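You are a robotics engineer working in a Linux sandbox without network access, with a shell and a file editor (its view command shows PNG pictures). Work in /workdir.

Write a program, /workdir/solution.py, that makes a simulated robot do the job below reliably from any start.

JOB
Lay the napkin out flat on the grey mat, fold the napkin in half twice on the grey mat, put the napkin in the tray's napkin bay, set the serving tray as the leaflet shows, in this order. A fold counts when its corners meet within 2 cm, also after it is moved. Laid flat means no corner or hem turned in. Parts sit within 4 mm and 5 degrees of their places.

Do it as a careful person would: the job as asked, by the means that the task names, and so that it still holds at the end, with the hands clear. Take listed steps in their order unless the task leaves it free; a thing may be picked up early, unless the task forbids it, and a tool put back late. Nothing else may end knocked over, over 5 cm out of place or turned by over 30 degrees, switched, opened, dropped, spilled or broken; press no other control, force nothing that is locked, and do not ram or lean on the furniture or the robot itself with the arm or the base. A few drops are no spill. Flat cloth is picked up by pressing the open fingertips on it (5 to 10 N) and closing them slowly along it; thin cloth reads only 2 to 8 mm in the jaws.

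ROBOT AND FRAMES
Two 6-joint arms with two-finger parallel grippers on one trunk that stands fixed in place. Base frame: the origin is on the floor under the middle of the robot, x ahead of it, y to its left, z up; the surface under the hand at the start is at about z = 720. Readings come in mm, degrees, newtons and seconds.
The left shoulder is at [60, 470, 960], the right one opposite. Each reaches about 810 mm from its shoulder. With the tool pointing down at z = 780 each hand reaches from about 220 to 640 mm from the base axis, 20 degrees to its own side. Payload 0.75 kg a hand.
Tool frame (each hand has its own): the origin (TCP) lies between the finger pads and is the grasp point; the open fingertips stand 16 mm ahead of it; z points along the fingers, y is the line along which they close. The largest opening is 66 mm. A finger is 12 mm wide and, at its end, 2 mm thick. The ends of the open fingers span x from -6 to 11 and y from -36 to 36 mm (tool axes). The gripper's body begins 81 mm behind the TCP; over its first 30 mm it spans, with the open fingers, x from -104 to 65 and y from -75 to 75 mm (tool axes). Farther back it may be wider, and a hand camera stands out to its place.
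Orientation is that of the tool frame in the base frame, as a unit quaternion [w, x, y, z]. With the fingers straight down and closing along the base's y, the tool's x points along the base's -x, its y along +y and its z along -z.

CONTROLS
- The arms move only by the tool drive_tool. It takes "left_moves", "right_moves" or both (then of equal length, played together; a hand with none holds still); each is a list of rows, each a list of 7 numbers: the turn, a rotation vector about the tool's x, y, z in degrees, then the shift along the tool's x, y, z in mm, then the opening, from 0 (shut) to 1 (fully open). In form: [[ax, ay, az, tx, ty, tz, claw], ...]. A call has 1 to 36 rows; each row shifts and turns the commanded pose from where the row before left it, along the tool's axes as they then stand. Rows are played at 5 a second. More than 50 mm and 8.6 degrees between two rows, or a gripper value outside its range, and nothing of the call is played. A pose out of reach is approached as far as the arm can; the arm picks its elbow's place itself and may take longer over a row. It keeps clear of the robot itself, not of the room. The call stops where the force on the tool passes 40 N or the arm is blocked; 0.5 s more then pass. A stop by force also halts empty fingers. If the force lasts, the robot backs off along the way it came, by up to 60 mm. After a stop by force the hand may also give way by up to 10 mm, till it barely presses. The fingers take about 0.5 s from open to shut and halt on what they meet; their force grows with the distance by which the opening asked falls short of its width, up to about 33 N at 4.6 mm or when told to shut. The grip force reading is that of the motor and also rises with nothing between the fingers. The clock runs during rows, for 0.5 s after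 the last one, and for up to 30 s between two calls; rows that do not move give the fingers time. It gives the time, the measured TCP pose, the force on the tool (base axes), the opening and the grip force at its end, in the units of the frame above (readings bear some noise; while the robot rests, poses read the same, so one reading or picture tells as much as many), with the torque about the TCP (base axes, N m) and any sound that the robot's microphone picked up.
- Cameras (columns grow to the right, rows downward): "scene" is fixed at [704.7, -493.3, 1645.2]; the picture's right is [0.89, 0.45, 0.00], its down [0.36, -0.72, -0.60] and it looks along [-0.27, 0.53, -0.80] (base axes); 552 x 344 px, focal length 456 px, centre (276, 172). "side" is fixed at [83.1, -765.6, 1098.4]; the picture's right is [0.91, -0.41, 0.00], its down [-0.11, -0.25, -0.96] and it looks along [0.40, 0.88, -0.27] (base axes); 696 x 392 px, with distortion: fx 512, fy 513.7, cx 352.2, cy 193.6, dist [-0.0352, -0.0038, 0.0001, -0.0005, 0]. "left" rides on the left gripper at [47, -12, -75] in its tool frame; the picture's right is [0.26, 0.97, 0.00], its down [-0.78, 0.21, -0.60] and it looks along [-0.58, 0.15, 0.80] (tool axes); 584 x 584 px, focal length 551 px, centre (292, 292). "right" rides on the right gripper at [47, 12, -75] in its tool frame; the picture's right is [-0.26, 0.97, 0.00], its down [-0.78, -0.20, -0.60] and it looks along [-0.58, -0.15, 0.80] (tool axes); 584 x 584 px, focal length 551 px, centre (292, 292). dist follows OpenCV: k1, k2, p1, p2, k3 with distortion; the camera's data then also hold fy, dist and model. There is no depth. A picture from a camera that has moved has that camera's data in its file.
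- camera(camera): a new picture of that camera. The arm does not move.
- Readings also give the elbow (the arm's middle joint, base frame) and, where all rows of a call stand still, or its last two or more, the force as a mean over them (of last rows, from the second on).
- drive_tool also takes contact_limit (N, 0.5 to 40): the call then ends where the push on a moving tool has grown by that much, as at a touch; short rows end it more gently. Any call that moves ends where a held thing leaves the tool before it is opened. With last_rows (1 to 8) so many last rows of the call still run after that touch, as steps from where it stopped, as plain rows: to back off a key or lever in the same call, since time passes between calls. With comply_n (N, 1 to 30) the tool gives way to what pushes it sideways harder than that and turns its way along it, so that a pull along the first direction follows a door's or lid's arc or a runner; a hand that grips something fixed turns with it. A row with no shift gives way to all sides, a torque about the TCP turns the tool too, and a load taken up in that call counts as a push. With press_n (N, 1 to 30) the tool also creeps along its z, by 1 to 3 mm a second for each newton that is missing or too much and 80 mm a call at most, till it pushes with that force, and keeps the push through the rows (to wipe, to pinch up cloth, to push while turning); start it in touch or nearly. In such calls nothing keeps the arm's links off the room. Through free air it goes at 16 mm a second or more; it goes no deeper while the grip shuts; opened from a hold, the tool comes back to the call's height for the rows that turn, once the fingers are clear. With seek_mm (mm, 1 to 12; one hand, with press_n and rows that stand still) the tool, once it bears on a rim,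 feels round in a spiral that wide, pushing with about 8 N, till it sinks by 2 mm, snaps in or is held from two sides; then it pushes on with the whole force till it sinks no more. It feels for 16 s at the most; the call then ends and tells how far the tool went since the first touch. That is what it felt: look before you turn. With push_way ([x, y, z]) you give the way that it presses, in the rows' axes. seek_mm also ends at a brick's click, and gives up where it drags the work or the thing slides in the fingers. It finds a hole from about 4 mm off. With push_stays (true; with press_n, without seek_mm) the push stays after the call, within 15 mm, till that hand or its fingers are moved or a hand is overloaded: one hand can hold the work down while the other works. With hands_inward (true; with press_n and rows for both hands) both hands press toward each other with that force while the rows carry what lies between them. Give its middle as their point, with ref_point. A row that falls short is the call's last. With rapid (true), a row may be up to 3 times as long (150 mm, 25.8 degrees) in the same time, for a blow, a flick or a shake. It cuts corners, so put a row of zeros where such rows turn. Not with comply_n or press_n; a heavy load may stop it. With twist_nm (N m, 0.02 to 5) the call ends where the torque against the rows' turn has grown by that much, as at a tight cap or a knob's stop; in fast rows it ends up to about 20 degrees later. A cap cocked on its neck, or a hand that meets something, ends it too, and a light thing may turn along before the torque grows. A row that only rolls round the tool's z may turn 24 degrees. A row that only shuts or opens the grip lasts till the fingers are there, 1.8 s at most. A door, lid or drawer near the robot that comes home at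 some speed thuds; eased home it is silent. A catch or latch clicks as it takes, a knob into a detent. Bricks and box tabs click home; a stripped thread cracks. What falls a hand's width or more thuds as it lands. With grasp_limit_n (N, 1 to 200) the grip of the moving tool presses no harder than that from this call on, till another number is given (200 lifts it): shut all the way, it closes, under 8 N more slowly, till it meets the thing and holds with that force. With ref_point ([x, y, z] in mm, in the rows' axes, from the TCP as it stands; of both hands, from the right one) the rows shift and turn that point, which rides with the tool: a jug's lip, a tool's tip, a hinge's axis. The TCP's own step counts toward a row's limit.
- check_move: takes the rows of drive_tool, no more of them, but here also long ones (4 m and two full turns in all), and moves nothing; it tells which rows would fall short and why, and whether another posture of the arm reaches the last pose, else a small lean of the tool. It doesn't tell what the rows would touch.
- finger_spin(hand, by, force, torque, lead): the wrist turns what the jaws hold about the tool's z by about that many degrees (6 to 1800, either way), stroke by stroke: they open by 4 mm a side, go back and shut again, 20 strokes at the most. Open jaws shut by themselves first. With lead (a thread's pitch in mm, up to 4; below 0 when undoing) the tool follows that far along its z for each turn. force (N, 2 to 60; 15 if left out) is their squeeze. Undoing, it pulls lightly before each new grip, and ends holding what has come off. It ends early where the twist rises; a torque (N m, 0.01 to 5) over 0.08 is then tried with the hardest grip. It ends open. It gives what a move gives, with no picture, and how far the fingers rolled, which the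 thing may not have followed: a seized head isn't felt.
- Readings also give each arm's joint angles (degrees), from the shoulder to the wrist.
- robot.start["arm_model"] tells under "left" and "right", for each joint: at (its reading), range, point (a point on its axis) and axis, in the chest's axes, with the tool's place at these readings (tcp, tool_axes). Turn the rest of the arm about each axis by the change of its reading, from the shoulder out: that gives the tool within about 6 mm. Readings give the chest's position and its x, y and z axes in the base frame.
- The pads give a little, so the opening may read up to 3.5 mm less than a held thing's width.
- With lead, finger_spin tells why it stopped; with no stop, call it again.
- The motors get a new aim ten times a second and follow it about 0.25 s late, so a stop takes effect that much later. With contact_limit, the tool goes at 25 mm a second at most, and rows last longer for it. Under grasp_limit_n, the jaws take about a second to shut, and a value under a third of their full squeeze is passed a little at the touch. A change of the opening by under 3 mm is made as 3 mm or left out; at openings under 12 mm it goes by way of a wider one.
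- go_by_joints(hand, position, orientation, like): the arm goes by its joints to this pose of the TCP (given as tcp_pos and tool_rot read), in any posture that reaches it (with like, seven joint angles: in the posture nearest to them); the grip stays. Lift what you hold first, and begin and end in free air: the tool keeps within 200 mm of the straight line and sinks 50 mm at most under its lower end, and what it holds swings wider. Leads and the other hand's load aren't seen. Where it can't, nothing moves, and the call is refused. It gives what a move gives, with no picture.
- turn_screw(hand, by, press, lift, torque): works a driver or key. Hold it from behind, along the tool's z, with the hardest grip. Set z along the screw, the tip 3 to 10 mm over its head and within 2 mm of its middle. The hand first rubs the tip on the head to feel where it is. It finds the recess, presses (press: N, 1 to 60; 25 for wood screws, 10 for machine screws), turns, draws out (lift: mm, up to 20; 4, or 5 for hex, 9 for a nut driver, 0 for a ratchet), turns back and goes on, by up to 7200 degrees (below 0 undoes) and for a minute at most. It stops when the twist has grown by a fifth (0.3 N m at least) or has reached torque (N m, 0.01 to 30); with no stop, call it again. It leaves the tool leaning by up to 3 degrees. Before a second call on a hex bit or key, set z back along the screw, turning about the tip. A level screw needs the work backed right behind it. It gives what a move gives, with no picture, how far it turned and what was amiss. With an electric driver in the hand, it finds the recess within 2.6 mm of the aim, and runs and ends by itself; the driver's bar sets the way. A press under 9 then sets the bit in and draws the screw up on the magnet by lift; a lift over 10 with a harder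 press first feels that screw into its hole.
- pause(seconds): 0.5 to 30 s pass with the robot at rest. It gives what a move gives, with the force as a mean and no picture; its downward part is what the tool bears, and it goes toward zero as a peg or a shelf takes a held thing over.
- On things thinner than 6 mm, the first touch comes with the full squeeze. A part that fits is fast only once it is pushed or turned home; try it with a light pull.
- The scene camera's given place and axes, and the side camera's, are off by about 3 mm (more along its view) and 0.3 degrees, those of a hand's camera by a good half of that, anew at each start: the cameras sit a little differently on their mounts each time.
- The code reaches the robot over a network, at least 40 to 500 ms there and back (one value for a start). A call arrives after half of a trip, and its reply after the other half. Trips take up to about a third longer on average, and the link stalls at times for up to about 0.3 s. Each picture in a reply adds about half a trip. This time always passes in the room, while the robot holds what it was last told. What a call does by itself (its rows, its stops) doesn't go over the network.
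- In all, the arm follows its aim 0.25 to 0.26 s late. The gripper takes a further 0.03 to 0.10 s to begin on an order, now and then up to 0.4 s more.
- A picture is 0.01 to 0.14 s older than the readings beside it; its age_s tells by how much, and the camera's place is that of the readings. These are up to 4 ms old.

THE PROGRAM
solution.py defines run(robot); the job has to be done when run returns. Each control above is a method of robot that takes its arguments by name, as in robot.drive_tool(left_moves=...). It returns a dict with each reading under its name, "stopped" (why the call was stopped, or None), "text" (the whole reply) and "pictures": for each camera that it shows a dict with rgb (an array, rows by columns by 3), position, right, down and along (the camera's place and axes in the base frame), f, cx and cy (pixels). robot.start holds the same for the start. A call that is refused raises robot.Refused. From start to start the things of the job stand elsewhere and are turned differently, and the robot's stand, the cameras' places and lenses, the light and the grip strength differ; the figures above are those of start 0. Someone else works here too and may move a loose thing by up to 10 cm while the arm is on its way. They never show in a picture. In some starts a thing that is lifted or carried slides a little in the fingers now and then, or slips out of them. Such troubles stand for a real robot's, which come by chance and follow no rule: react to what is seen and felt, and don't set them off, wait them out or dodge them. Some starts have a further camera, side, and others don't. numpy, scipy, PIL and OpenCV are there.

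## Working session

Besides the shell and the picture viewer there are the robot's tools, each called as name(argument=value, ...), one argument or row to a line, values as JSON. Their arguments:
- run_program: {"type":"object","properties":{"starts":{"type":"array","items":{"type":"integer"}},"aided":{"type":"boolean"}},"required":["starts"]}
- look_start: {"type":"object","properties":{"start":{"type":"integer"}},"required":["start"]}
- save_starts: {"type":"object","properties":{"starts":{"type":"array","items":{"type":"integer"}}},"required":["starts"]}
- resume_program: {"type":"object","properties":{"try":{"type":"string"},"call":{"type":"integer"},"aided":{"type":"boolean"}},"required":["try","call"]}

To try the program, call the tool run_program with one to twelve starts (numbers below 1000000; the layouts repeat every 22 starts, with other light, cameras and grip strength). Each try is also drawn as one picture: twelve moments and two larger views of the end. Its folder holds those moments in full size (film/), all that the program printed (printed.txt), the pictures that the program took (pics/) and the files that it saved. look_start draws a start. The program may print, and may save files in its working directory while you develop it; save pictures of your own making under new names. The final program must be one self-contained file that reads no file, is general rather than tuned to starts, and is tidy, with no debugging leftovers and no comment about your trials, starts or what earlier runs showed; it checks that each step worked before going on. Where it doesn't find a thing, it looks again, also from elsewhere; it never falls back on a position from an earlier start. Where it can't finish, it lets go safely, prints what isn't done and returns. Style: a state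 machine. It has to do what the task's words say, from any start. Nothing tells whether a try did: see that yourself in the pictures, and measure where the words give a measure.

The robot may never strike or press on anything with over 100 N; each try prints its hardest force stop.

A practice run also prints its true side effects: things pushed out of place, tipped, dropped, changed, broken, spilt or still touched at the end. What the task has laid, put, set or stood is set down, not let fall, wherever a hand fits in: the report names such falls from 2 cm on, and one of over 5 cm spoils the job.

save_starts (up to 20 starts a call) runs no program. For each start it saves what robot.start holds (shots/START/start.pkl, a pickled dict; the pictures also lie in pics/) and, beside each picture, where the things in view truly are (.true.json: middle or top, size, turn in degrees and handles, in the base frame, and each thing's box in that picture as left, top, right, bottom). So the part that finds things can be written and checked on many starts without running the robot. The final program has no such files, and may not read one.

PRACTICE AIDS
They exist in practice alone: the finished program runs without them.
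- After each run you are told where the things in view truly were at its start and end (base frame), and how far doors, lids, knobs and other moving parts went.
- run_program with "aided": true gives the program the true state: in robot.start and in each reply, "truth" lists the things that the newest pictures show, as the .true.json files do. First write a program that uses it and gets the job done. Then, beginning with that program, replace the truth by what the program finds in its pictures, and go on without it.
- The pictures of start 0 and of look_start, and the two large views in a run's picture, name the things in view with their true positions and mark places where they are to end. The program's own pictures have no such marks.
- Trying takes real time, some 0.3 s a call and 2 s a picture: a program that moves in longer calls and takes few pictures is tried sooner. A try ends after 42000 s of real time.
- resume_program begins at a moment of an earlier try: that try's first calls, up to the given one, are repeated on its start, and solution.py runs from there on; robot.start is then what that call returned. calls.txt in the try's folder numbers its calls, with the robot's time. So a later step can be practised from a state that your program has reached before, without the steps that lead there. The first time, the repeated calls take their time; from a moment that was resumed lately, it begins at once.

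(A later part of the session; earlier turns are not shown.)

```bash
cd /workdir && sed -n 335,378p src/a_core.py; cat src/c_plan.py src/d_cloth_sight.py
```

```text
        self.joints = arm.joints if arm else None
        self.width = arm.width if arm else None
        self.locate()

    def located(self, offsets, mount):
        p, R = self.given
        shift, change = self.arm.error(self.joints, offsets)
        return shift + change @ (p + R @ mount[3:]), change @ R @ turn(mount[:3])

    def locate(self):
        self.eye, self.axes = self.located(self.arm.offsets, self.arm.mount) if self.arm else self.given

    def project(self, points):
        """Pixel indices of points; those behind the camera land far outside."""
        c = (np.asarray(points, float) - self.eye) @ self.axes
        x = np.where(c[..., 2:] > 1, c[..., :2] / np.maximum(c[..., 2:], 1), 50.0)
        r2 = np.minimum((x ** 2).sum(-1, keepdims=True), 1.5)
        return x * (1 + self.bulge[0] * r2 + self.bulge[1] * r2 ** 2) * self.focal + self.centre - 0.5

    def own_rays(self, pixels):
        x = seen = (np.asarray(pixels, float) + 0.5 - self.centre) / self.focal
        for _ in range(4):
            r2 = (x ** 2).sum(-1, keepdims=True)
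            x = seen / (1 + self.bulge[0] * r2 + self.bulge[1] * r2 ** 2)
        return unit(np.concatenate([x, np.ones_like(x[..., :1])], -1))

    def on_level(self, pixels, z):
        rays = self.own_rays(pixels) @ self.axes.T
        return self.eye + rays * ((z - self.eye[2]) / np.minimum(rays[..., 2:], -1e-3))

    def shows(self, image, points):
        """What an image of this view holds at a grid of points; NaN where they are not seen."""
        image = image.astype(np.float32)
        image[self.free() == 0] = np.nan
        return cv2.remap(image, self.project(points).astype(np.float32), None, cv2.INTER_LINEAR,
                         borderValue=(np.nan,) * 3)

    def free(self):
        """The part of the picture that the open fingers leave free."""
        mask = np.ones(self.rgb.shape[:2], np.uint8)
        if self.arm:
            for shape in FINGER_SHAPES:
                cv2.fillPoly(mask, [np.array(shape)], 0)
            mask = cv2.erode(mask if self.name == "left" else mask[:, ::-1].copy(), np.ones((11, 11), np.uint8))


# ------------------------------------------------------ the table from above

CELL = 2.0
PLAN_CORNER, PLAN_CELLS = np.array([130.0, -560.0]), (390, 740)
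MAT_SIZE, TRAY_SIZE = np.array([540.0, 560.0]), np.array([330.0, 270.0])
TRAY_TOP, BAY_FLOOR = TABLE + 20, TABLE + 6


def plan(level):
    """A grid of points over the table: rows run along x, columns along y."""
    cells = np.moveaxis(np.indices(PLAN_CELLS), 0, -1)
    return np.dstack([PLAN_CORNER + cells * CELL, np.full(PLAN_CELLS, level)])


def mosaic(views, images, points):
    """What most of the views show at the points."""
    with warnings.catch_warnings(action="ignore"):
        return np.nanmedian([view.shows(image, points) for view, image in zip(views, images)], 0)


def disc(size):
    size = max(int(size), 1) | 1
    return cv2.getStructuringElement(cv2.MORPH_ELLIPSE, (size, size))


def balanced(view):
    """The picture, smoothed a little and rid of its colour cast."""
    rgb = cv2.GaussianBlur(view.rgb.astype(np.float32), (0, 0), 0.9)
    pixels = rgb[view.free() > 0][::7]
    pixels = pixels[(pixels.max(1) < 245) & (pixels.min(1) > 45) & (pixels.min(1) > 0.72 * pixels.max(1))]
    cast = np.median(pixels / pixels.mean(1, keepdims=True), 0) if len(pixels) > 500 else 1.0
    return rgb / np.float32(cast)


class Frame:
    """A rectangle on the table, or an array of them."""

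    def __init__(self, middle, yaw, size):
        self.middle, self.yaw, self.size = at(middle, TABLE), yaw, np.asarray(size)

    def place(self, x, y, z=TABLE):
        x, y = np.asarray(x)[..., None], np.asarray(y)[..., None]
        return at(self.middle + heading(self.yaw) * x + heading(self.yaw + 90) * y, z)

    def own(self, points):
        return ((np.asarray(points) - self.middle) @ turn(0, 0, self.yaw))[..., :2]

    def margin(self, points):
        """How far the points lie inside the rectangle."""
        return (self.size / 2 - np.abs(self.own(points))).min(-1)

    @property
    def corners(self):
        return np.stack([self.place(*(self.size / 2 * signs)) for signs in ([-1, -1], [1, -1], [1, 1], [-1, 1])], -2)

    @property
    def outline(self):
        return np.concatenate(np.linspace(self.corners, np.roll(self.corners, 1, -2), 8, endpoint=False), -2)

    @classmethod
    def found(cls, evidence, size, yaws):
        """The rectangle of that size whose border has the most evidence inside and the least outside."""
        known = np.isfinite(evidence)
        evidence = np.where(known, evidence, np.mean(evidence[known])).astype(np.float32)
        reach = int(norm(size) / 2 / CELL) + 8
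        offsets = np.dstack([*np.indices((2 * reach + 1,) * 2) - reach, np.zeros((2 * reach + 1,) * 2)]) * CELL
        fits = []
        for yaw in yaws:
            margin = cls(np.zeros(2), yaw, size).margin(offsets)
            ring = np.clip(margin / CELL, -1, 1) * (np.abs(margin) < 10)
            scores = cv2.filter2D(evidence, -1, (2 * ring / np.abs(ring).sum()).astype(np.float32))
            scores[:int(size.min() / 2 / CELL)] = 0
            cell = np.unravel_index(scores.argmax(), scores.shape)
            fits.append((scores[cell], cls(PLAN_CORNER + CELL * np.array(cell), yaw, size)))
        return max(fits, key=lambda fit: fit[0])


def brownness(rgb):
    r, g, b = np.moveaxis(rgb, -1, 0)
    return np.clip((r - b - 2 * np.maximum(np.abs(g - (0.35 * r + 0.65 * b)) - 0.15 * (r - b), 0)) / (r + g + b + 20) / 0.13, 0, 1)


def find_tray(views):
    evidence = mosaic(views, [brownness(balanced(view)) for view in views], plan(TRAY_TOP - 4))
    _, tray = Frame.found(evidence, TRAY_SIZE, np.arange(-42, 43, 3))
    score, tray = Frame.found(evidence, TRAY_SIZE, tray.yaw + np.arange(-2, 2.1, 0.5))
    if score < 0.3:
        raise Trouble("the tray is not seen")
    return tray


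def find_mat(views):
    evidence = mosaic(views, [-np.log(balanced(view).mean(2) + 30) for view in views], plan(TABLE))
    score, mat = Frame.found(evidence, MAT_SIZE, np.arange(-6, 7, 2))
    if score < 0.1:
        raise Trouble("the mat is not seen")
    return mat


# ------------------------------------------------------- seeing the napkin

NAPKIN = 372.0      # length of a hem
CHECK = NAPKIN / 12.5   # period of its pattern


def redness(rgb):
    r, g, b = np.moveaxis(rgb / (rgb.sum(-1, keepdims=True) + 40), -1, 0)
    return r - g - 1.6 * np.abs(g - b - 0.004) - np.maximum(g - b - 0.025, 0)


def checks(red):
    """The red checks of the napkin and the pink ones that adjoin them."""
    pink = cv2.morphologyEx((red > 0.028).astype(np.uint8), cv2.MORPH_OPEN, disc(3))
    strong = cv2.morphologyEx((red > 0.085).astype(np.uint8), cv2.MORPH_OPEN, disc(3))
    _, labels = cv2.connectedComponents(pink)
    return np.isin(labels, np.unique(labels[(strong > 0) & (pink > 0)])).astype(np.uint8)


def outline_in(view, distance):
    """Where a picture shows the napkin (1), something else (0) or nothing that can be told (-1)."""
    per_mm = view.focal[0] / distance
    mask = cv2.morphologyEx(checks(redness(balanced(view))), cv2.MORPH_CLOSE, disc(24 * per_mm))
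    mask = cv2.dilate(mask, disc(6 * per_mm)).astype(np.int8)
    mask[view.free() == 0] = -1
    return mask


def sample(image, pixels, outside):
    u = np.round(pixels).astype(int)
    inside = (u >= 0).all(-1) & (u < image.shape[1::-1]).all(-1)
    return np.where(inside, image[np.where(inside, u[..., 1], 0), np.where(inside, u[..., 0], 0)], outside)


def red_stripe(view, spot, way):
    """How far that way from a spot the middle of the nearest red stripe lies."""
    steps, rows = np.arange(-44.0, 45.0), np.arange(-30.0, 31.0, 2)[:, None]
    red = view.shows(redness(balanced(view)), spot + rows[..., None] * np.cross(way, UP) + steps[:, None] * way)
    weights = np.isfinite(red) * np.cos(steps / 90 * np.pi) ** 2 * np.cos(rows / 64 * np.pi) + 1e-9
    red = np.clip(np.nan_to_num(red), 0, 0.25)
    wave = ((red - np.average(red, 1, weights, keepdims=True)) * weights).sum(0) @ np.exp(-2j * np.pi / CHECK * steps)
    return -CHECK * np.angle(wave) / (2 * np.pi)


def arch_mouth(view, spot, way):
    """The shadow under an arch in a hem that runs across that way, close by the spot."""
    points = spot + np.arange(-26.0, 17.0)[:, None, None] * way + np.arange(-28.0, 29.0)[:, None] * np.cross(way, UP)
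    light = cv2.GaussianBlur(np.nan_to_num(view.shows(view.rgb[..., 0], points), nan=255), (0, 0), 3)
    log('   mouth', points.reshape(-1, 3)[light.argmin()] - spot, round(light.min() / np.median(light[0]), 2))  #D
    if light.min() > 0.8 * np.median(light[0]):
        raise Trouble("the hem did not rise")
    return points.reshape(-1, 3)[light.argmin()]


def relief(views, points):
    """How high over a grid of points the views agree best on the pattern."""
    images, heights, misfits = [np.log(balanced(view) + 20) for view in views], np.arange(-4.0, 40), []
    with warnings.catch_warnings(action="ignore"):
        for height in heights:
            layers = np.array([view.shows(image, points + height * UP) for view, image in zip(views, images)])
            layers -= np.nanmean(layers + 0 * layers.sum(0), (1, 2), keepdims=True)
            misfits.append(cv2.GaussianBlur(np.fmin(np.sqrt(np.nanvar(layers, 0, ddof=1).sum(-1)), 0.3), (0, 0), 2))
    return ndimage.median_filter(heights[np.argmin(misfits, 0)], 5)


class Hanging:
    """The lower end of the hanging napkin, carved out by its outlines in several views."""

    def __init__(self, views, grip):
        self.views = views
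        self.masks = [outline_in(view, norm(view.eye[:2] - grip[:2])) for view in views]
        span = np.arange(-170, 171, 4.0)
        grid = np.stack(np.meshgrid(grip[0] + span, grip[1] + span, np.arange(max(grip[2] - 600, TABLE + 40), grip[2] - 80, 4.0),
                                    indexing="ij"), -1)
        votes = np.array([sample(mask, view.project(grid), -1) for view, mask in zip(views, self.masks)])
        labels, count = ndimage.label((votes != 0).all(0) & ((votes > 0).sum(0) >= 2), np.ones((3, 3, 3)))
        if not count:
            raise Trouble("the napkin is not seen hanging from the hand")
        sizes = np.bincount(labels.ravel())[1:]
        self.tip = self.lowest(grid[np.isin(labels, 1 + np.flatnonzero(sizes > 0.05 * sizes.max()))])
        # Seen edge-on, the very tip is too thin to show, so one view may miss it.
        self.tip = self.lowest(grid[(norm(grid - self.tip) < 38) & ((votes > 0).sum(0) >= 2)])
        self.sure = all(sample(mask, view.project(self.tip - 12 * UP), -1) >= 0 for view, mask in zip(views, self.masks))

    @staticmethod
    def lowest(points):
        points = points[points[:, 2] < points[:, 2].min() + 3]
        return points[np.argmin(norm(points - np.median(points, 0)))] + UP

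    def section(self, height):
        """The middle of the napkin that far above its tip, and the way from there to one of its hems."""
        middle = self.tip
        for level in np.linspace(0, height, int(height / 6) + 1)[1:]:
            middle = at(middle, self.tip[2] + level)
            acrosses, middles, halves = [], [], []
            steps = np.arange(-level * 1.5 - 15, level * 1.5 + 15)
            for view, mask in zip(self.views, self.masks):
                across = unit(np.cross(UP, middle - view.eye))
                runs, count = ndimage.label(sample(mask, view.project(middle + steps[:, None] * across), -1) > 0)
                if count:
                    run = steps[runs == runs[runs > 0][np.argmin(np.abs(steps[runs > 0]))]]
                    acrosses.append(across[:2])
                    middles.append(run.mean())
                    halves.append(max(np.ptp(run) / 2 - 3, 0))
            if len(acrosses) < 2:
                raise Trouble("the napkin's tip is not seen clearly")
            middle = middle + at(np.linalg.lstsq(acrosses, middles, rcond=None)[0], 0)
        ways = np.array([heading(a) for a in range(0, 180, 3)])
        shares = np.abs(ways[:, :2] @ np.transpose(acrosses))
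        lengths = np.minimum(shares @ halves / (shares ** 2).sum(1), 1.1 * height)
        best = np.argmin(norm(shares * lengths[:, None] - halves))
        return middle, ways[best] * lengths[best]


class Lying:
    """The outline and pattern of the napkin where it lies, from views above it."""

    def __init__(self, views, level=TABLE + 1):
        self.level, points = level, plan(level)
        images = [balanced(view) for view in views]
        self.red = mosaic(views, map(redness, images), points)
        pink, strong = (cv2.morphologyEx((self.red > least).astype(np.uint8), cv2.MORPH_OPEN, disc(3))
                        for least in (0.026, 0.085))
        pink &= cv2.dilate(strong, disc(44 / CELL))
        labels, _ = ndimage.label(cv2.morphologyEx(pink, cv2.MORPH_CLOSE, disc(34 / CELL)))
        sizes = np.bincount(labels.ravel(), minlength=2)[1:] * CELL ** 2
        if sizes.max() < 0.04 * NAPKIN ** 2:
            raise Trouble("the napkin is not seen")
        self.mask = self.with_white_checks(labels == 1 + sizes.argmax(), mosaic(views, [rgb.min(-1) for rgb in images], points))
        self.share = self.mask.sum() * CELL ** 2 / NAPKIN ** 2
        self.points = points[self.mask]
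        self.outline = points[self.mask & ~ndimage.binary_erosion(self.mask)]
        self.hidden = points[self.mask & ndimage.binary_dilation(np.isnan(self.red), iterations=3)]
        middle, size, yaw = cv2.minAreaRect(self.outline[:, :2].astype(np.float32))
        self.frame = Frame(middle, wrap(yaw, 90), np.array(size if abs(wrap(yaw, 180)) < 45 else size[::-1]) + CELL)

    @staticmethod
    def with_white_checks(mask, light):
        """Add the light patches on the border of the coloured checks, unless they reach far out as the table does."""
        gap = ndimage.distance_transform_edt(~mask) * CELL
        ring = (gap > 14) & (gap < 30) & np.isfinite(light)
        total, weight = (cv2.GaussianBlur(np.where(ring, layer, 0).astype(np.float32), (0, 0), 10 / CELL) for layer in (light, 1))
        patches, _ = ndimage.label((gap > 0) & (light * weight > 1.3 * total))
        mask = mask | ~np.isin(patches, [0, *np.unique(patches[gap > 20])])
        labels, _ = ndimage.label(cv2.morphologyEx(mask.astype(np.uint8), cv2.MORPH_OPEN, disc(3)))
        return ndimage.binary_fill_holes(labels == 1 + np.bincount(labels.ravel())[1:].argmax())

    def depth(self, spots):
        """How far inside the outline the spots lie."""
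        cells = np.moveaxis(np.asarray(spots)[..., :2] - PLAN_CORNER, -1, 0) / CELL
        return ndimage.map_coordinates(ndimage.distance_transform_edt(self.mask) * CELL, cells.reshape(2, -1), order=1)

    def stripes(self, spot, yaws, reach=36.0):
        """Strength and phase, as complex numbers, of the stripes that cross each yaw round a spot."""
        offsets, red = self.points - at(spot, self.level), np.nan_to_num(np.clip(self.red[self.mask], 0, 0.25))
        near = norm(offsets) < reach
        weights = np.cos(norm(offsets[near]) / reach * np.pi / 2)
        red = (red[near] - np.average(red[near], weights=weights)) * weights / weights.sum()
        return np.exp(-2j * np.pi / CHECK * np.array([heading(yaw) for yaw in yaws]) @ offsets[near].T) @ red

    def corner(self, outward):
        """The corner that points about that way: its place, the ways of its hems and how much is cut off it."""
        point = self.outline[np.argmax(self.outline @ heading(outward))]
        near = self.points[norm(self.points - point) < 50]
        inward = bearing(near.mean(0) - point)
        yaws = inward - 45 + np.arange(-30.0, 31.0)
        strength = np.abs(self.stripes(near.mean(0), yaws)) + np.abs(self.stripes(near.mean(0), yaws + 90))
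        hems = np.array([heading(yaws[strength.argmax()] + angle) for angle in (0, 90)])
        place = at((np.min(near @ hems.T, 0) - CELL / 2) @ hems, self.level)
        return place, hems, norm(self.outline - place).min()

    def corners(self):
        """What corner() tells, for all four in the order of the frame's."""
        return [np.array(values) for values in zip(*[self.corner(self.frame.yaw + angle) for angle in (-135, -45, 45, 135)])]

    def align(self, yaw):
        """Take the side that is nearest to that yaw for the frame's x axis."""
        quarters = round((yaw - self.frame.yaw) / 90)
        self.frame = Frame(self.frame.middle, self.frame.yaw + 90 * quarters, np.roll(self.frame.size, quarters))
        return self.frame
```

```bash
cd /workdir && sed -n 1,290p src/f_cloth.py
```

```text
# ------------------------------------------------------ handling the napkin

CLOTH = TABLE + 1       # where the fingertips meet flat cloth


class NapkinSteps:
    """The states that take the napkin from a heap to the tray's bay. Each returns the next one."""

    def look_down(self, spot, height=500.0, level=CLOTH, beyond=-np.inf, wide=False):
        """See the lying napkin from above: all of it that lies to the left of beyond."""
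        arm, spot, views = self.left, at(spot, TABLE), []
        spots = [spot + heading(arm.azimuth(spot) + side) * 100 for side in (-90, 90)] if wide else [spot]
        while len(views) < len(spots):
            self.body.go(arm, arm.overlooking(spots[len(views)], height), speed=230)
            _D.tag = 'down'  #D
            views.append(self.body.view(arm))
            if len(views) == len(spots):
                napkin = Lying(views, level)
                hidden = napkin.hidden[napkin.hidden[:, 1] > beyond]
                if len(hidden) > 4 and len(views) < 6:
                    spots.append(at(hidden[np.argmax(norm(hidden[:, None] - spots).min(1))], TABLE))
        self.napkin_place = napkin.frame.middle
        nap('   seen', False); log('   views', len(views), 'share', round(napkin.share, 2), 'size', napkin.frame.size, 'yaw', round(napkin.frame.yaw, 1), 'at', napkin.frame.middle[:2])  #D
        return napkin

    def look_round(self, arm, grip, level, distance):
        """See the lower end of the hanging napkin from three sides."""
        target = at(grip, level)
        stops = {angle: arm.sighting(target - heading(arm.azimuth(target) + angle) * distance, target)
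                 for angle in range(-80, 81, 5)}
        stops = {angle: stop for angle, stop in stops.items() if stop and (90 if level > 1000 else 240) < stop[0][0] < 560}
        if not stops:
            raise Trouble("the hanging napkin cannot be looked at")
        least, most = min(stops) + 40, max(stops) - 40
        middle = np.clip(0, least, most) if least < most else (least + most) / 2
        views = []
        for angle in (middle - 40, middle, middle + 40):
            self.body.go(arm, stops[min(stops, key=lambda other: abs(other - angle))], speed=240)
            _D.tag = 'round!'  #D
            views.append(self.body.view(arm))
        hanging = Hanging(views, grip)
        nap('   hang', False); log('   grip', grip, 'tip', hanging.tip, hanging.sure)  #D
        return hanging

    def rest(self, arm):
        return arm.aim((260, 300 * arm.side, 1050), 30, opening=JAW)

    def lift_napkin(self):
        """Pinch the napkin where it sticks out farthest, which is at a corner or near one."""
        body, left = self.body, self.left
        body.go(self.right, self.rest(self.right), speed=230)
        napkin = self.look_down(self.napkin_place, 420, BAY_FLOOR + 3)
        middle = napkin.points.mean(0)
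        spots = napkin.points[napkin.depth(napkin.points) > (16 if self.tray.margin(middle) > 0 else 28)]
        awkward = ((self.bay.margin(spots) < 32) & (self.tray.margin(spots) > -40) | (spots[:, 0] < 250)
                   | (norm((spots - left.shoulder)[:, :2]) > 650) | (norm(spots - self.missed) < 40))
        scores = (norm(spots - middle) if self.wanted is None else -norm(spots - self.wanted)) - 1000 * awkward
        spot = spots[scores.argmax()]
        if napkin.share > 0.6:
            # Held a little beside a corner, the napkin hangs with its side corners apart.
            spot = spots[np.argmax(scores - 1000 * (norm(spots - spot) < 25))]
        floor = BAY_FLOOR if self.bay.margin(spot) > 0 else TRAY_TOP if self.tray.margin(spot) > 0 else TABLE
        spot = self.missed = at(spot, floor + 1)
        body.pinch(left, spot, left.standing(spot, left.handy(spot, bearing(spot - middle), 50)), 40 if floor > TABLE else 58, within=5)
        self.missed, self.wanted = np.zeros(3), None
        body.go(left, left.aim(at(spot, TABLE + 120), 15), left.aim(at(middle, TABLE + 450), 60))
        self.napkin_place = np.array([360.0, 100.0, TABLE])
        return "take_hem"

    def hands(self):
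        """The hand that holds the napkin, and the other one."""
        for arm in self.body.arms:
            if arm.holds:
                return arm, self.body.other(arm)
        raise Trouble("the napkin slipped from the hand")

    def pass_tip(self):
        """Let the napkin hang from one hand, and take its lowest tip, a corner, with the other."""
        body = self.body
        holder, taker = self.hands()
        side = holder.side
        high = np.array([320.0, 130.0 * side, 1400.0 if holder is self.left else 1560.0])
        body.move({holder: [holder.aim(high, 80)], taker: [self.rest(taker)]})
        hanging = self.look_round(taker, holder.place, 1100, 340)
        if not (1050 < hanging.tip[2] < 1150 and hanging.sure):
            body.go(holder, holder.aim(at(high, min(1570, high[2] + 1100 - hanging.tip[2])), 80))
            hanging = self.look_round(taker, holder.place, 1110, 340)
        spot = hanging.tip + np.clip(hanging.section(15)[0] - hanging.tip, -8, 15) * [0.7, 0.7, 1]
        half = hanging.section(27)[1]
        R = min((taker.nearest_attitude(spot - 25 * UP, 155, roll) for roll in (0, -30, 30, -55, 55)),
                key=lambda axes: max(abs(axes[:, 1] @ half), 12))
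        log('   half', half, 'across', round(abs(R[:, 1] @ half)))  #D
        self.close_on(taker, spot - R[:, 2] * 3, R, R[:, 2] * 60 + 10 * UP)
        length, low, high = holder.place[2] - taker.place[2], taker.place, np.array([340.0, 40.0 * side, 1410.0])
        body.move({holder: [holder.aim(low + length * np.array([0, 0.65 * side, 0.4]), 60),
                            holder.aim(high + length * np.array([0, 0.6 * side, -0.55]), 50)],
                   taker: [taker.aim(low + [0, -20 * side, 40], 110), taker.aim(high, 90)]})
        body.grip(holder, JAW)
        body.go(holder, holder.aim(holder.place + [-30, 100 * side, -60], 50))
        return "take_hem"

    def close_on(self, arm, grip, R, way):
        """Come along a way to hanging cloth and close on it."""
        lean, roll, side = arm.stance(grip, R)
        before = (grip - way, R if arm.reaches(grip - way, R) else arm.nearest_attitude(grip - way, lean, roll, side), JAW)
        self.body.go(arm, before)
        _D.tag = 'near!'; self.body.view(arm)  #D
        self.body.go(arm, (grip - unit(way) * 6, R, JAW), speed=120)
        self.body.settle(arm, grip, within=3)
        _D.tag = 'at!'; self.body.view(arm)  #D
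        self.body.grip(arm, 0, 2)
        show(arm, '   closed')  #D
        if not arm.holds:
            self.body.go(arm, before)
            raise Trouble("the fingers missed the hanging napkin")

    def take_hem(self):
        """With one corner in the left hand, take a hem close to the opposite corner, where it hangs singly."""
        left, right = self.left, self.right
        if self.hands()[0] is right:
            return "pass_tip"
        self.body.go(left, left.aim((340, 40, 1460), 90))
        try:
            hanging = self.look_round(right, left.place, 980, 290)
        except Trouble:
            return "pass_tip"
        if left.place[2] - hanging.tip[2] < 1.17 * NAPKIN:
            return "pass_tip"
        middle, half = hanging.section(48)
        options = []
        for hem in (middle + half, middle - half):
            for off in range(-40, 41, 10):
                for lean in (115, 100, 85, 70):
                    yaw = bearing(middle - hem) + off
                    R = facing(yaw, lean)
                    grip = hanging.tip + (hem - hanging.tip) * 0.5 + R[:, 2] * 4
                    if right.reaches(grip, R) and right.reaches(grip - R[:, 2] * 70, R):
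                        awkward = max(0, abs(wrap(yaw - right.azimuth(grip) - 10)) - 30)
                        options.append((abs(off) + 0.5 * (115 - lean) + 0.6 * awkward, grip, R))
        if not options:
            raise Trouble("no hem of the hanging napkin is within reach")
        _, grip, R = min(options, key=lambda option: option[0])
        log('   section', middle, half, 'grip', grip, 'yaw', round(bearing(R[:, 2])))  #D
        self.close_on(right, grip, R, R[:, 2] * 70)
        return "lay_double"

    def lay_double(self):
        """Lay the napkin down doubled on a slant, which leaves a neighbour of the right hand's corner bare."""
        body, left, right = self.body, self.left, self.right
        chord = min(norm(left.place - right.place), 456)
        radius = 765 + np.clip(0.75 * (self.mat.middle[1] - 520), -120, 0)
        low = np.array([330.0, 20.0, 1020.0])
        lefts = [left.aim(low + (chord - 15) * unit([0.1, 0.4, 0.9]), 80),
                 left.aim(low + [0, 40, 10] + (chord - 15) * unit([0.2, 0.9, 0.5]), 50, -50)]
        rights = [right.rolled(low, 130, -80), right.rolled(low + [0, 40, 10], 110, -90)]
        for azimuth, height, slack in ((72, 315, 8), (68.5, 265, 8), (61, 140, 8), (57, 45, 36)):
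            way = heading(azimuth)
            lefts.append(left.aim(at(right.shoulder + way * (radius + chord - slack), TABLE + height), 0, azimuth - 180))
            rights.append(right.rolled(at(right.shoulder + way * radius, TABLE + max(height, 180)), 70, -90))
        body.go_both(lefts[:3], rights[:3], speed=170)
        body.wait(0.5)
        nap('hung')  #D
        body.go_both(lefts[3:], rights[3:], speed=130)
        if not left.holds or not right.holds:
            raise Trouble("the napkin slipped from a hand")
        self.bare_side = bearing(left.tips - right.tips) + 118
        body.grip(left, JAW, 2)
        body.go(left, left.aim(left.place + [0, 30, 120]))
        return "take_neighbour"

    def take_neighbour(self):
        body, left, right = self.body, self.left, self.right
        napkin = self.look_down(right.tips + heading(self.bare_side - 63) * 240, 400, beyond=np.inf)
        corner, hems, cut = napkin.corner(self.bare_side)
        held, free = sorted(hems, key=lambda hem: -hem @ unit(right.tips - corner))
        log('   corner', corner, 'cut', round(cut), 'apart', round(norm(corner - right.tips)), 'held', round(bearing(held)), round(bearing(right.tips - corner)))  #D
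        spot = corner + free * 33 + held * 14
        if (cut > 26.5 or not 0.55 < norm(corner - right.tips) / NAPKIN < 1.1 or self.tray.margin(spot) > -32
                or held @ unit(at(right.tips - corner, 0)) < 0.9):
            self.wanted = corner + heading(self.bare_side - 30) * 150
            raise Trouble("no neighbouring corner lies bare")
        try:
            body.pinch(left, spot, left.standing(spot, bearing(held)), 40, within=4)
        except Trouble:
            spot = spot + free * 8 + held * 6
            body.pinch(left, spot, left.standing(spot, bearing(held)), 50, within=4)
        body.go(left, left.aim(left.place + 80 * UP + 20 * held, 0, bearing(held)), speed=120)
        return "lay_flat"

    def lay_flat(self):
        """Hold the napkin up by two neighbouring corners and draw it down toward the robot."""
        body, left, right = self.body, self.left, self.right
        far, near = right.within_reach(min(645, self.mat.middle[0] + 150), 768), right.within_reach(312, 686)
        back = unit(at(far - near, 0))
        across = np.cross(UP, back)

        def pair(p, lean, roll, drop=0.0):
            return left.aim(p + across * 335 - drop * UP, 0, bearing(-across)), right.rolled(p, lean, roll)

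        high = pair(far + 400 * UP, 70, -165)
        body.go_both([left.aim((520, 450, 1080), 0, -100), high[0]], [right.rolled((500, 120, 1100), 70, -130), high[1]], speed=170)
        body.wait(1.5)
        nap('curtain')  #D
        body.go_both(*zip(pair(far - back * 22 + 370 * UP, 70, -165), pair((far + near) / 2 + 200 * UP, 60, -160),
                          pair(near + back * 52 + 72 * UP, 48, -150, 15), pair(near + 42 * UP, 40, -150, 2)), speed=150)
        nap('laid')  #D
        if not left.holds or not right.holds:
            raise Trouble("the napkin slipped from a hand")
        body.grip(right, 30, 2)
        body.go(right, (right.place - right.pose[1][:, 2] * 90 - back * 20, None, None))
        body.smooth_out(left, back * 14)
        body.go(right, self.rest(right), speed=230)
        self.napkin_place = near + (back + across) * NAPKIN / 2
        return "spread"

    def clearance(self, outline):
        """How far an outline keeps inside the mat and off the tray."""
        return np.minimum(self.mat.margin(outline), -self.tray.margin(outline)).min(-1)

    def pressable(self, spots):
        return (self.tray.margin(spots) < -45) & (norm((spots - self.left.shoulder)[..., :2]) < 640) & (spots[..., 0] > 235)

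    def shift(self, napkin, size, cost):
        """Slide the napkin by that spot and way which bring it to the frame of least cost; it turns as it trails the fingers."""
        frame = napkin.frame
        spots = napkin.points[np.abs(napkin.depth(napkin.points) - 32) < CELL]
        spots = spots[self.pressable(spots)]
        if not len(spots):
            raise Trouble("the napkin cannot be slid from where it lies")
        spots = spots[np.unique(bearing(spots - frame.middle) // 9, return_index=True)[1], None, None]
        lever, lead = norm(spots - frame.middle), bearing(spots - frame.middle)
        skew, run = np.arange(-56.0, 57, 4)[:, None], np.arange(20.0, 330, 8)
        trail = lever + frame.size @ frame.size / 12 / lever
        turned = skew - 2 * np.degrees(np.arctan(np.tan(np.radians(skew) / 2) * np.exp(-run / trail)))
        goals = spots + heading(lead + skew) * run[:, None]
        ends = Frame(goals - heading(lead + turned) * lever[..., None], frame.yaw + turned, size)
        costs = cost(ends) + 0.02 * run + 0.006 * skew ** 2 + 1e4 * ~self.pressable(goals)
        best = np.unravel_index(costs.argmin(), costs.shape)
        log('   shift', spots[best[0], 0, 0], goals[best], 'skew', skew[best[1]], 'to', ends.middle[best], round(ends.yaw[best]))  #D
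        self.body.slide(self.left, spots[best[0], 0, 0], goals[best], turned[best])
        self.napkin_place, self.napkin_yaw = ends.middle[best], ends.yaw[best]

    def pull(self, napkin, way, moved=0.0):
        """Slide the napkin straight that way by its leading edge."""
        way, middle = at(way, 0), napkin.points.mean(0) + moved
        spots = napkin.points[napkin.depth(napkin.points) > 30] + moved
        spots = spots[self.pressable(spots) & self.pressable(spots + way)]
        if not len(spots):
            raise Trouble("the napkin cannot be slid from where it lies")
        spot = spots[np.argmax((spots - middle) @ way - 2 * norm(np.cross(spots - middle, way)))]
        log('   pull', spot, way)  #D
        self.body.slide(self.left, spot, spot + way)
        self.napkin_place = napkin.frame.middle + moved + way

    def flat_cost(self, frame):
        """The open napkin should lie clear on the mat, and close to the right arm."""
        return 0.07 * norm(frame.middle - self.right.shoulder) - np.minimum(self.clearance(frame.outline), 24) \
            + np.maximum(240 - frame.corners[..., 0].min(-1), 0)

    def turn_out(self, corner, out, cut):
        """Lift a corner that lies tucked under, and set it down tip first."""
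        body, left = self.body, self.left
        spot = corner - out * (2 * cut + 14)
        R = left.standing(spot, left.handy(spot, bearing(out)))
        body.pinch(left, spot, R, 50, within=4)
        body.go(left, left.poised(spot + out * 20 + 45 * UP, turn(np.cross(out, UP) * 25) @ R), speed=100)
        nap('ear'); pic(body, left, 'ear')  #D
        body.go(left, left.poised(spot + out * 12 + 24 * UP, R), speed=100)
        body.smooth_out(left, -out * 20)

    def spread(self):
        """Slide the napkin onto the mat and work out its ripples and turned corners."""
        tugs = stretches = 0
        ears = np.zeros(4, int)
        for _ in range(16):
            napkin = self.look_down(self.napkin_place, wide=True)
            if napkin.share < (0.84 if tugs else 0.7):
                raise Trouble("the napkin does not lie open")
            if self.clearance(napkin.outline) < 6:
                self.shift(napkin, (NAPKIN, NAPKIN), self.flat_cost)
                continue
            corners, hems, cuts = napkin.corners()
            lacks = NAPKIN - norm(corners - np.roll(corners, 1, 0))
            short, long = sorted(corners[2:] - corners[:2], key=norm)
            log('   sides', NAPKIN - lacks, 'cuts', np.round(cuts), 'diagonals', round(norm(short)), round(norm(long)))  #D
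            open_wide, worst = napkin.share > 0.94 and lacks.max() < 12, cuts.argmax()
            if cuts.max() < 13 and norm(long) - norm(short) > 10 and stretches < 2:
                # Ripples shorten one diagonal; they are drawn out from both of its ends.
```

```bash
cd /workdir && sed -n 291,540p src/f_cloth.py; cat src/z_dev.py dev/main.py mk.sh
```

```text
                stretches, way = stretches + 1, unit(short) * 50
                self.pull(napkin, way)
                self.pull(napkin, -way, moved=way)
            elif open_wide and cuts.max() < 13:
                self.flat = napkin
                return "hand_over_hem"
            elif open_wide and ears[worst] < 4:
                ears[worst] += 1
                out = -unit(hems[worst].sum(0))
                log('   ear', worst, ears[worst])  #D
                if ears[worst] % 2:
                    self.body.wipe(self.left, corners[worst] - out * (2 * cuts[worst] + 20), out)
                else:
                    self.turn_out(corners[worst], out, cuts[worst])
            elif tugs < 3 and not open_wide:
                tugs, worst = tugs + 1, np.argmax(cuts + np.maximum(lacks, np.roll(lacks, -1)).clip(0))
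                self.pull(napkin, unit(napkin.frame.middle - corners[worst]) * 80)
            else:
                break
        raise Trouble("the napkin does not lie flat")

    def pinch_middle(self, spot, across, R):
        """Pinch the napkin close by a spot on its middle line, which has a red stripe on one side and a light one on the other."""
        body, left = self.body, self.left
        body.go(left, (spot - R[:, 2] * TIP + 50 * UP, R, JAW), speed=180)
        _D.tag = 'line!'  #D
        red = red_stripe(body.view(left), spot + UP, across)
        self.red_side = self.red_side or np.sign(red)
        off = wrap(red - self.red_side * CHECK / 4, CHECK)
        log('   line off', round(off, 1))  #D
        body.pinch(left, spot + across * off, R, 40, within=1.5)
        nap('pinched')  #D

    def hand_over_hem(self):
        """Pinch the middle of the right hem and give it, doubled, to the right hand."""
        body, left, right, corners = self.body, self.left, self.right, self.flat.corners()[0]
        hem = corners[:2].mean(0)
        crease = self.crease = unit(corners[2:].mean(0) - hem)
        yaw, spot, self.red_side = bearing(crease), hem + crease * 14, None
        self.pinch_middle(spot, np.cross(crease, UP), left.standing(spot, yaw - 180, 15))
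        high = V('high', 100, 130)
        meeting = next(p for p in spot - np.outer(range(4, 500, 2), crease) if norm((p - right.shoulder)[:2]) < 742 + (high - 100) * 0.35)
        raised, R = at(meeting, TABLE + high), left.pose[1]
        grip, level, _ = right.pointing(raised - 22 * UP, yaw, 66)
        body.go_both([left.poised(at(spot, TABLE + high), R), left.poised(raised, facing(yaw - 180, 42))],
                     [(grip - level[:, 2] * gap, level, JAW) for gap in (150, 100)], speed=110)
        body.settle(left, raised - left.pose[1][:, 2] * TIP, tries=1)
        nap('offered')  #D
        self.close_on(right, left.tips - 20 * UP - level[:, 2] * 3, level, level[:, 2] * 85)
        body.grip(left, 40, 2)
        body.go(left, (left.place + crease * 40 + 60 * UP, None, JAW))
        return "pinch_hem"

    def pinch_hem(self):
        """Pinch the middle of the left hem too."""
        right = self.right
        napkin = self.look_down(right.tips + self.crease * 250, beyond=right.tips[1] + 220)
        far, near = (napkin.corner(bearing(self.crease) + angle)[0] for angle in (-40, 40))
        along, spot = unit(far - near), (far + near) / 2
        crease = np.cross(UP, along)
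        log('   corners', far, near, round(norm(far - near)))  #D
        if abs(norm(far - near) - NAPKIN) > 80:
            raise Trouble("the left hem does not lie open")
        hem = napkin.outline[np.abs((napkin.outline - spot) @ along) < 18]
        spot = spot + crease * (np.percentile((hem - spot) @ crease, 85) - 16)
        self.pinch_middle(spot, along, self.left.standing(spot, bearing(crease)))
        return "fold_first"

    def fold_first(self):
        """Lift the napkin by the line between the hands and draw it down taut, so that the halves lie on each other."""
        body, left, right = self.body, self.left, self.right
        far, near = right.within_reach(575, 762), right.within_reach(338, 712)
        way, span, rise = unit(near - far), NAPKIN - 55, 10
        crease = np.cross(way, UP)
        R = turn(0, 0, wrap(bearing(crease) - bearing(left.pose[1][:, 1]) + 90, 180)) @ left.pose[1]

        def pair(share, height):
            grip = at(far + (near - far) * share, TABLE + height)
            lean = np.interp(height, (34, 56, 80), (50, 60, 72))
            ahead = span + TIP * np.sin(np.radians(lean))
            return left.poised(grip + crease * ahead + rise * UP, R), right.pointing(grip, bearing(crease), lean)

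        level = right.tips + unit(at(left.tips - right.tips, 0)) * span + rise * UP
        body.go(left, left.poised(level, left.pose[1]), speed=130)
        body.go_both([left.poised(at(level, TABLE + 205 + rise), left.pose[1]), pair(0.0, 205)[0]],
                     [right.pointing(at(right.place, TABLE + 205), bearing(self.crease), 72), pair(0.0, 205)[1]], speed=130)
        body.wait(1.0)
        nap('hang'); log('   span', round(norm(left.tips - right.tips)), round(span), left.force, right.force, left.width, right.width)  #D
        body.go_both(*zip(*[pair(*key) for key in ((0.05, 165), (0.25, 140), (0.55, 110), (0.8, 70), (1.0, 36))]), speed=100)
        nap('laid')  #D
        if not left.holds or not right.holds:
            raise Trouble("the napkin slipped from a hand")
        body.grip(right, 30, 2)
        body.go(right, (right.place - right.pose[1][:, 2] * 70 + 30 * UP, right.pose[1], None), speed=150)
        body.go(right, self.rest(right), speed=230)
        nap('free')  #D
        body.go(left, left.poised(at(left.tips + way * 20, TABLE + 16), left.pose[1]), speed=80)
        body.let_go(left, way * 15)
        self.napkin_place, self.napkin_yaw = near + crease * NAPKIN / 2 - way * NAPKIN / 4, bearing(-way)
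        return "settle_strip"

    def look_at_folded(self, size):
        """See the folded napkin, whose frame has its x axis pointing away from the last fold, and check its size."""
        napkin = self.look_down(self.napkin_place, 480, wide=size[1] > 300)
        frame = napkin.align(self.napkin_yaw)
        self.napkin_yaw = frame.yaw
        if np.abs(frame.size - size).max() > 40:
            raise Trouble("the fold is not straight")
        return napkin

    def strip_room(self, frame):
        """How much room is to spare, at the tightest place, for folding the strip where it lies."""
        shoulder = at(self.left.shoulder, TABLE)
        return np.min([self.clearance(frame.outline) - 6, -self.tray.margin(frame.place(45, -NAPKIN / 2)) - 62,
                       568 - norm(frame.place(45, -NAPKIN / 2 - 150) - shoulder),
                       625 - norm(frame.place(45, NAPKIN / 2 + 120) - shoulder), frame.place(-NAPKIN / 4, 150)[..., 0] - 310], 0)

    def settle_strip(self):
        """Slide the folded strip wholly onto the mat, to where the hand can fold it."""
        for _ in range(5):
            self.strip = self.look_at_folded((NAPKIN / 2, NAPKIN))
            log('   room', round(self.strip_room(self.strip.frame)))  #D
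            if self.strip_room(self.strip.frame) > 0:
                return "take_end"
            self.shift(self.strip, (NAPKIN / 2, NAPKIN), lambda frame: -2 * np.minimum(self.strip_room(frame), 22))
        raise Trouble("the folded strip cannot be brought onto the mat")

    def take_end(self):
        """Raise an arch in the strip's right end and close on both layers of it."""
        body, left, corners = self.body, self.left, self.strip.corners()[0]
        way = unit(corners[2:].sum(0) - corners[:2].sum(0))
        side = np.cross(way, UP)
        rel('start', way)  #D
        end = corners[:2].mean(0) + side * 42
        R = left.standing(end + way * 26, bearing(way))
        self.level = body.arch(left, end + way * 26, R)
        body.go(left, (left.place + 55 * UP - way * 25 + side * 12, R, JAW))
        _D.tag = 'arch!'  #D
        mouth = arch_mouth(body.view(left), at(end + side * 8, TABLE), way) + side * 2.5
        body.scoop(left, at(mouth, self.level + 1.5), way, 10)
        body.check_grip(left, 1.75, -way * 25)
        self.fold = mouth, way, (corners[2:].mean(0) - mouth) @ way
        return "fold_second"

    def fold_second(self):
        """Carry the strip's right end over onto its left one."""
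        body, left, (mouth, way, length) = self.body, self.left, self.fold
        keys = (75, 75, 20), (190, 175, 0), (250, 135, -15), (314, 68, -30), (length - V('short', 6), 18, -34)
        body.go(left, *[left.poised(at(mouth + way * run, TABLE + height), facing(bearing(way) - 90, 0, pitch))
                        for run, height, pitch in keys], speed=100)
        nap('laid2'); rel('laid', way); log('   tips', (left.tips - mouth) @ way - length, length)  #D
        body.let_go(left, way * 25)
        self.napkin_place, self.napkin_yaw = self.strip.frame.middle + way * NAPKIN / 4, bearing(way)
        self.flaps = 0
        return "check_square"

    def look_at_square(self, level):
        """See the twice folded napkin from three sides; returns its frame and its heights on a grid from its inmost corner."""
        left, views = self.left, []
        out = heading(left.azimuth(self.napkin_place))
        for back, aside in ((60, -60), (160, 0), (60, 60)):
            eyes = [self.napkin_place + 350 * UP - out * (back + more) + np.cross(UP, out) * aside for more in range(0, 300, 20)]
            self.body.go(left, next(filter(None, (left.sighting(eye, self.napkin_place, bearing(out)) for eye in eyes))), speed=230)
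            _D.tag = 'stereo'  #D
            views.append(self.body.view(left))
        self.square = Lying(views, level + 5)
        frame = self.square.align(self.napkin_yaw)
        self.napkin_place, self.napkin_yaw = frame.middle, frame.yaw
        steps = np.arange(0, NAPKIN / 2, CELL)
        nap('square', False); rel('end', heading(frame.yaw)); log('   frame', frame.middle, frame.size, round(frame.yaw))  #D
        return frame, relief(views, frame.place(steps - frame.size[0] / 2, frame.size[1] / 2 - steps[:, None], level))

    def check_square(self):
        """Check that the halves lie flat on each other; the corner that was not held may lie turned back on top."""
        frame, heights = self.look_at_square(TABLE)
        steps = np.arange(len(heights)) * CELL
        rise = (heights - np.minimum.accumulate(np.where(steps > 24, heights, np.inf), 1))[:, steps < 110]
        raised = (rise.max(1) > 7) & (steps < 168)
        row = np.flatnonzero(~raised & (steps >= 90))[0] - 13
        if steps[row] > 64 and self.flaps < 3:
            crest = rise[row].argmax()
            edge = np.flatnonzero(rise[row, :crest] < rise[row, crest] / 2)[-1]
            self.flap = steps[edge], steps[row], heights[row, crest] - rise[row, crest]
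            log('   flap', np.array(self.flap), heights[row, 10:55].astype(int).tolist())  #D
            return "open_flap"
        log('   inside', np.percentile(heights[15:-8, 25:-8], (50, 90, 98)))  #D
        return "stow"

    def open_flap(self):
        """Take the turned corner by its hem and lay it out."""
        body, left, frame, (u, v, base) = self.body, self.left, self.square.frame, self.flap
        self.flaps += 1

        def place(u, v, height):
            return frame.place(u - frame.size[0] / 2, frame.size[1] / 2 - v, TABLE + height)

        body.nip(left, place(u + 11, v - 3, base + 3), facing(frame.yaw - 72, 0, 6), 44)
        far = np.hypot(u - 12, v) + 14
        keys = (88, 100, 60, 30, 0), (far - 45, 68, 85, 48, -8), (far - 15, 36, 58, 70, -28), (far, V('ve', 26), 16, 88, -42)
        body.go(left, *[left.poised(place(u, v, height), facing(frame.yaw - 90 + yaw, 0, pitch)) for u, v, height, yaw, pitch in keys], speed=100)
        nap('laid3')  #D
        body.let_go(left, heading(frame.yaw + 90) * 25)
        return "check_square"

    def stow(self):
        """Take the folded napkin by its fold and draw it over the tray's rim into the bay, as far as the hand reaches."""
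        body, left, frame, bay = self.body, self.left, self.square.frame, self.bay
        edge, way = frame.place(-frame.size[0] / 2, 0, self.level), heading(frame.yaw)
        how = V('how', 0, 1); log('   how', how)  #D
        if how == 0:
            body.scoop(left, edge + UP, way, 14)
        elif how == 1:
            body.nip(left, edge + way * 14 + 3 * UP, left.standing(edge, frame.yaw - 90), 50)
        else:
            body.pinch(left, edge + way * 16, left.standing(edge, frame.yaw - 90), 56, 2, within=4)
        body.check_grip(left)
        nap('pinched3'); rel('pinched', way)  #D
        ys = np.arange(min(bay.own(edge)[1] - 60, 250), -91, -5)
        last = ys[norm((bay.place(0, ys) - left.shoulder)[:, :2]) < 672][-1]
        stops = [left.poised(at(edge - way * 10, TABLE + 55), facing(frame.yaw - 90, 0, 30 if how == 0 else 15))]
        stops += [left.poised(bay.place(0, y, TABLE + height), facing(bay.yaw, 0, 25))
                  for y, height in ((ys[0], 62), (135, 68), ((135 + last) / 2, 58), (last, 24))]
        body.go(left, *stops, speed=90)
        nap('in')  #D
        body.let_go(left)
        self.napkin_place, self.napkin_yaw, self.nudges = bay.place(0, last + 85), bay.yaw + 90, 0
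        return "check_bay"

    def check_bay(self):
        """Slide the napkin until it lies wholly in the bay."""
        body, bay = self.body, self.bay
        frame, heights = self.look_at_square(BAY_FLOOR)
        log('   bay margin', round(bay.margin(self.square.outline).min()), bay.own(frame.middle), round(frame.yaw - 90 - bay.yaw), np.percentile(heights[15:-8, 25:-8], (50, 90, 98)))  #D
        if bay.margin(self.square.outline).min() > 3 or self.nudges > 3:
            return "find_parts"
        way = bay.middle - frame.middle
        spot = frame.middle + unit(way) * 52 + (BAY_FLOOR + 2 - TABLE) * UP
        arm, self.nudges = self.nearest_arm(spot + way), self.nudges + 1
        body.go(body.other(arm), self.rest(body.other(arm)), speed=230)
        body.slide(arm, spot, spot + way)
        body.go(arm, self.rest(arm), speed=230)
        return "check_bay"


# ==== development only ====
import pickle, time, os, io, json, traceback
np.set_printoptions(suppress=True, precision=1, linewidth=220)
class _D: n = 0; truth = {}; t0 = time.time(); now = 0; last = None; tag = ''; calls = 0; variant = 0; opt = {}; state = ''
class _Spy:
    def __init__(s, robot):
        s._r = robot; s.start = robot.start; s.Refused = robot.Refused; _D.last = robot.start; _D.t0 = time.time()
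        for t in robot.start.get('truth') or []: _D.truth[t['name']] = t
    def __getattr__(s, name):
        f = getattr(s._r, name)
        def call(**kw):
            if time.time() - _D.t0 > O('real', 2400): raise SystemError('out of real time')
            _D.calls += 1; r = f(**kw)
            for t in r.get('truth') or []: _D.truth[t['name']] = t
            if 'time' in r: _D.now = r['time']; _D.last = r
            open('text.txt','a').write(f'--- {_D.calls} {name} {[(k,len(v) if isinstance(v,list) else v) for k,v in kw.items()]}\n'+r.get('text','')+'\n')
            for k in r:
                if 'out of reach' in k: log('   SHORT', k[:10], r[k])
            if r.get('stopped'): log('   STOP', name, r['stopped'][:110])
            if name == 'camera':
                p = dict(r['pictures'][kw['camera']])
                p.update(cam=kw['camera'], tag=_D.tag, state=_D.state, truth=r.get('truth'), calls=_D.calls, cal={a.name: (a.offsets, a.mount) for a in _D.body.arms},
                         read={k: v for k, v in _D.last.items() if k not in ('pictures', 'text', 'truth', 'arm_model')})
                pickle.dump(p, open(f'p{_D.n:03d}.pkl', 'wb')); _D.n += 1
            return r
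        return call
def log(*a):
    with open('log.txt', 'a') as f: print(f'[{_D.calls}]', *a, file=f)
def dev_body(robot):
    if 'arm_model' not in robot.start: robot.start['arm_model'] = pickle.load(open('/workdir/shots/0/start.pkl', 'rb'))['arm_model']
    _D.body = Body(_Spy(robot)); return _D.body
def show(arm, tag=''):
    p = arm.place; lean, yaw, side = arm.stance(*arm.pose); yaw += arm.azimuth(p)
    log(tag, arm.name, p, f'lean {lean:.1f} side {side:.1f} yaw {yaw:.1f} w {arm.width}', 'F', arm.force)
def pic(b, cam, tag=''):
    _D.tag = tag; v = b.view(cam); _D.tag = ''; return v
def corners(): return np.array(_D.truth['napkin']['own_corners'], float)
def gaps():
    c = corners(); return [int(norm(c[i] - c[j])) for i, j in ((0, 1), (1, 2), (2, 3), (3, 0), (0, 2), (1, 3))]
def nap(tag='', look=True):
    if not _D.truth: return
    if look and O('side', 0): pic(_D.body, 'side', tag + '_s')
    if look: pic(_D.body, 'scene', tag)
    t = _D.truth.get('napkin')
    if t: log(tag, 'NAP', corners().astype(int).tolist(), 'open', t['lies_open'], 'top', t['top_z'], 'gaps', gaps())
def rel(tag, way):
    if not _D.truth: return
    c = corners(); c = (c - c.mean(0)) @ np.array([np.cross(way, UP), way, UP]).T
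    log('   rel', tag, '(crease,way,up)', np.round(c).astype(int).tolist())
def off(part, foot):
    t = _D.truth.get(part.name)
    return '' if t is None or foot is None else foot - np.array(t['centre']) + part.height / 2 * UP
def seat_error(part):
    t, tray = _D.truth.get(part.name), _D.truth.get('serving tray')
    if t is None: return ''
    if part.is_cap: base = np.array(_D.truth[part.seat.name]['centre']) + part.seat.height / 2 * UP
    else: base = Frame(tray['centre'], tray['yaw'] + 90, (1, 1)).place(WELLS_X, part.seat, TRAY_TOP)
    return 'TRUE', np.array(t['centre']) - part.height / 2 * UP - base, 'tilt', t['tilt'], tray['centre'][:2]
def start_no(): return int(os.getcwd().split('start')[-1].split('_')[0])
class _P(pickle.Pickler):
    def persistent_id(s, o):
        if isinstance(o, Arm): return ('arm', o.name)
        if isinstance(o, Body): return ('body',)
        if globals().get(type(o).__name__) is type(o) and type(o).__module__ == Arm.__module__: return ('obj', type(o).__name__, o.__dict__)
class _U(pickle.Unpickler):
    def persistent_load(s, k):
        if k[0] == 'arm': return getattr(_D.body, k[1])
        if k[0] == 'body': return _D.body
        o = object.__new__(globals()[k[1]]); o.__dict__.update(k[2]); return o
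def save_state(job, name):
    arms = [(a.offsets, a.mount, a.command, a.opening, a.lag, a.slack) for a in _D.body.arms]
    _P(open(f's{_D.calls:04d}_{name}.pkl', 'wb')).dump((name, _D.calls, arms, {k: v for k, v in job.__dict__.items()}, _D.truth))
def fix_shapes(job):
    new = all_parts()
    for a, b in zip(new, job.parts): a.foot, a.seated, a.tried = b.foot, b.seated, getattr(b, 'tried', False)
    if getattr(job, 'part', None): job.part = next(p for p in new if p.name == job.part.name)
    job.parts = new
def load_state(job, path):
    name, _D.calls, arms, d, truth = _U(open(path, 'rb')).load(); job.__dict__.update(d); fix_shapes(job); _D.truth = {**truth, **_D.truth}
    for a, v in zip(_D.body.arms, arms): a.offsets, a.mount, a.command, a.opening, a.lag, a.slack = (*v, np.zeros(6))[:6]
    return name
def order():
    """options of this run; resumed runs take theirs in turn from the queue"""
    plan = json.load(open('/workdir/plan.json')); opt = dict(plan.get('all', {}))
    if _D.first['time'] > 1:
        for n, o in enumerate(plan['queue']):
            if o['start'] != start_no(): continue
            try: os.mkdir(f'/workdir/var/{n}'); opt.update(o); break
            except FileExistsError: pass
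        else: raise SystemError('no order')
    return opt
def O(key, default): return _D.opt.get(key, default)
def V(key, *values): return _D.opt.get(key, values[(start_no() // 22 + _D.variant) % len(values)])
def hangs(job, tag='hang'):
    if not _D.truth: return
    nap(tag); c = corners(); a = unit(at(job.left.tips - job.right.tips, 0))
    log('      along/across/down', np.round((c - job.left.tips) @ np.array([a, np.cross(a, UP), -UP]).T).astype(int).tolist())
def peek(job, frame):
    c = frame.place(frame.size[0] / 2 - 10, 10 - frame.size[1] / 2); left = job.left
    try:
        job.body.go(left, left.overlooking(c, 190), speed=230); pic(job.body, left, 'close!')
        for a, e in ((0, 35), (20, 35), (40, 35), (20, 45), (50, 45)):
            stop = left.sighting(c + 200 * (heading(frame.yaw + a) * np.cos(np.radians(e)) + UP * np.sin(np.radians(e))), c)
            if stop and stop[0][2] > TABLE + 35: job.body.go(left, (stop[0] + 60 * UP, stop[1], JAW), stop, speed=230); pic(job.body, left, 'low!'); job.body.go(left, (stop[0] + 90 * UP, None, JAW)); break
    except Trouble as t: log('   peek', t)
def order():
    """options of this run; resumed runs take theirs in turn from the queue"""
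    plan = json.load(open('/workdir/plan.json')); opt = dict(plan.get('all', {}))
    if _D.first['time'] > 1:
        for n, o in enumerate(plan['queue']):
            if o['start'] != start_no(): continue
            try: os.mkdir(f'/workdir/var/{n}'); opt.update(o); break
            except FileExistsError: pass
        else: raise SystemError('no order')
    return opt
def O(key, default): return _D.opt.get(key, default)
def run(robot):
    _D.first = dict(robot.start); _D.opt = order(); job = Job(dev_body(robot)); state = 'survey'
    if 'state' in _D.opt: state = load_state(job, _D.opt['state']); state = O('begin', state); job.troubles = 0
    _D.begun = _D.calls; log('options', _D.opt)
    try: job.run(state)
    except Exception: log(traceback.format_exc()); print(traceback.format_exc()[-40:])
    log(f'== end t={_D.now} real={time.time() - _D.t0:.0f}')
cd /workdir; F=""; for n in "$@"; do F="$F dev/$n.py"; done; cat src/[a-y]_*.py src/z_dev.py $F > solution.py; python3 -m py_compile solution.py
```

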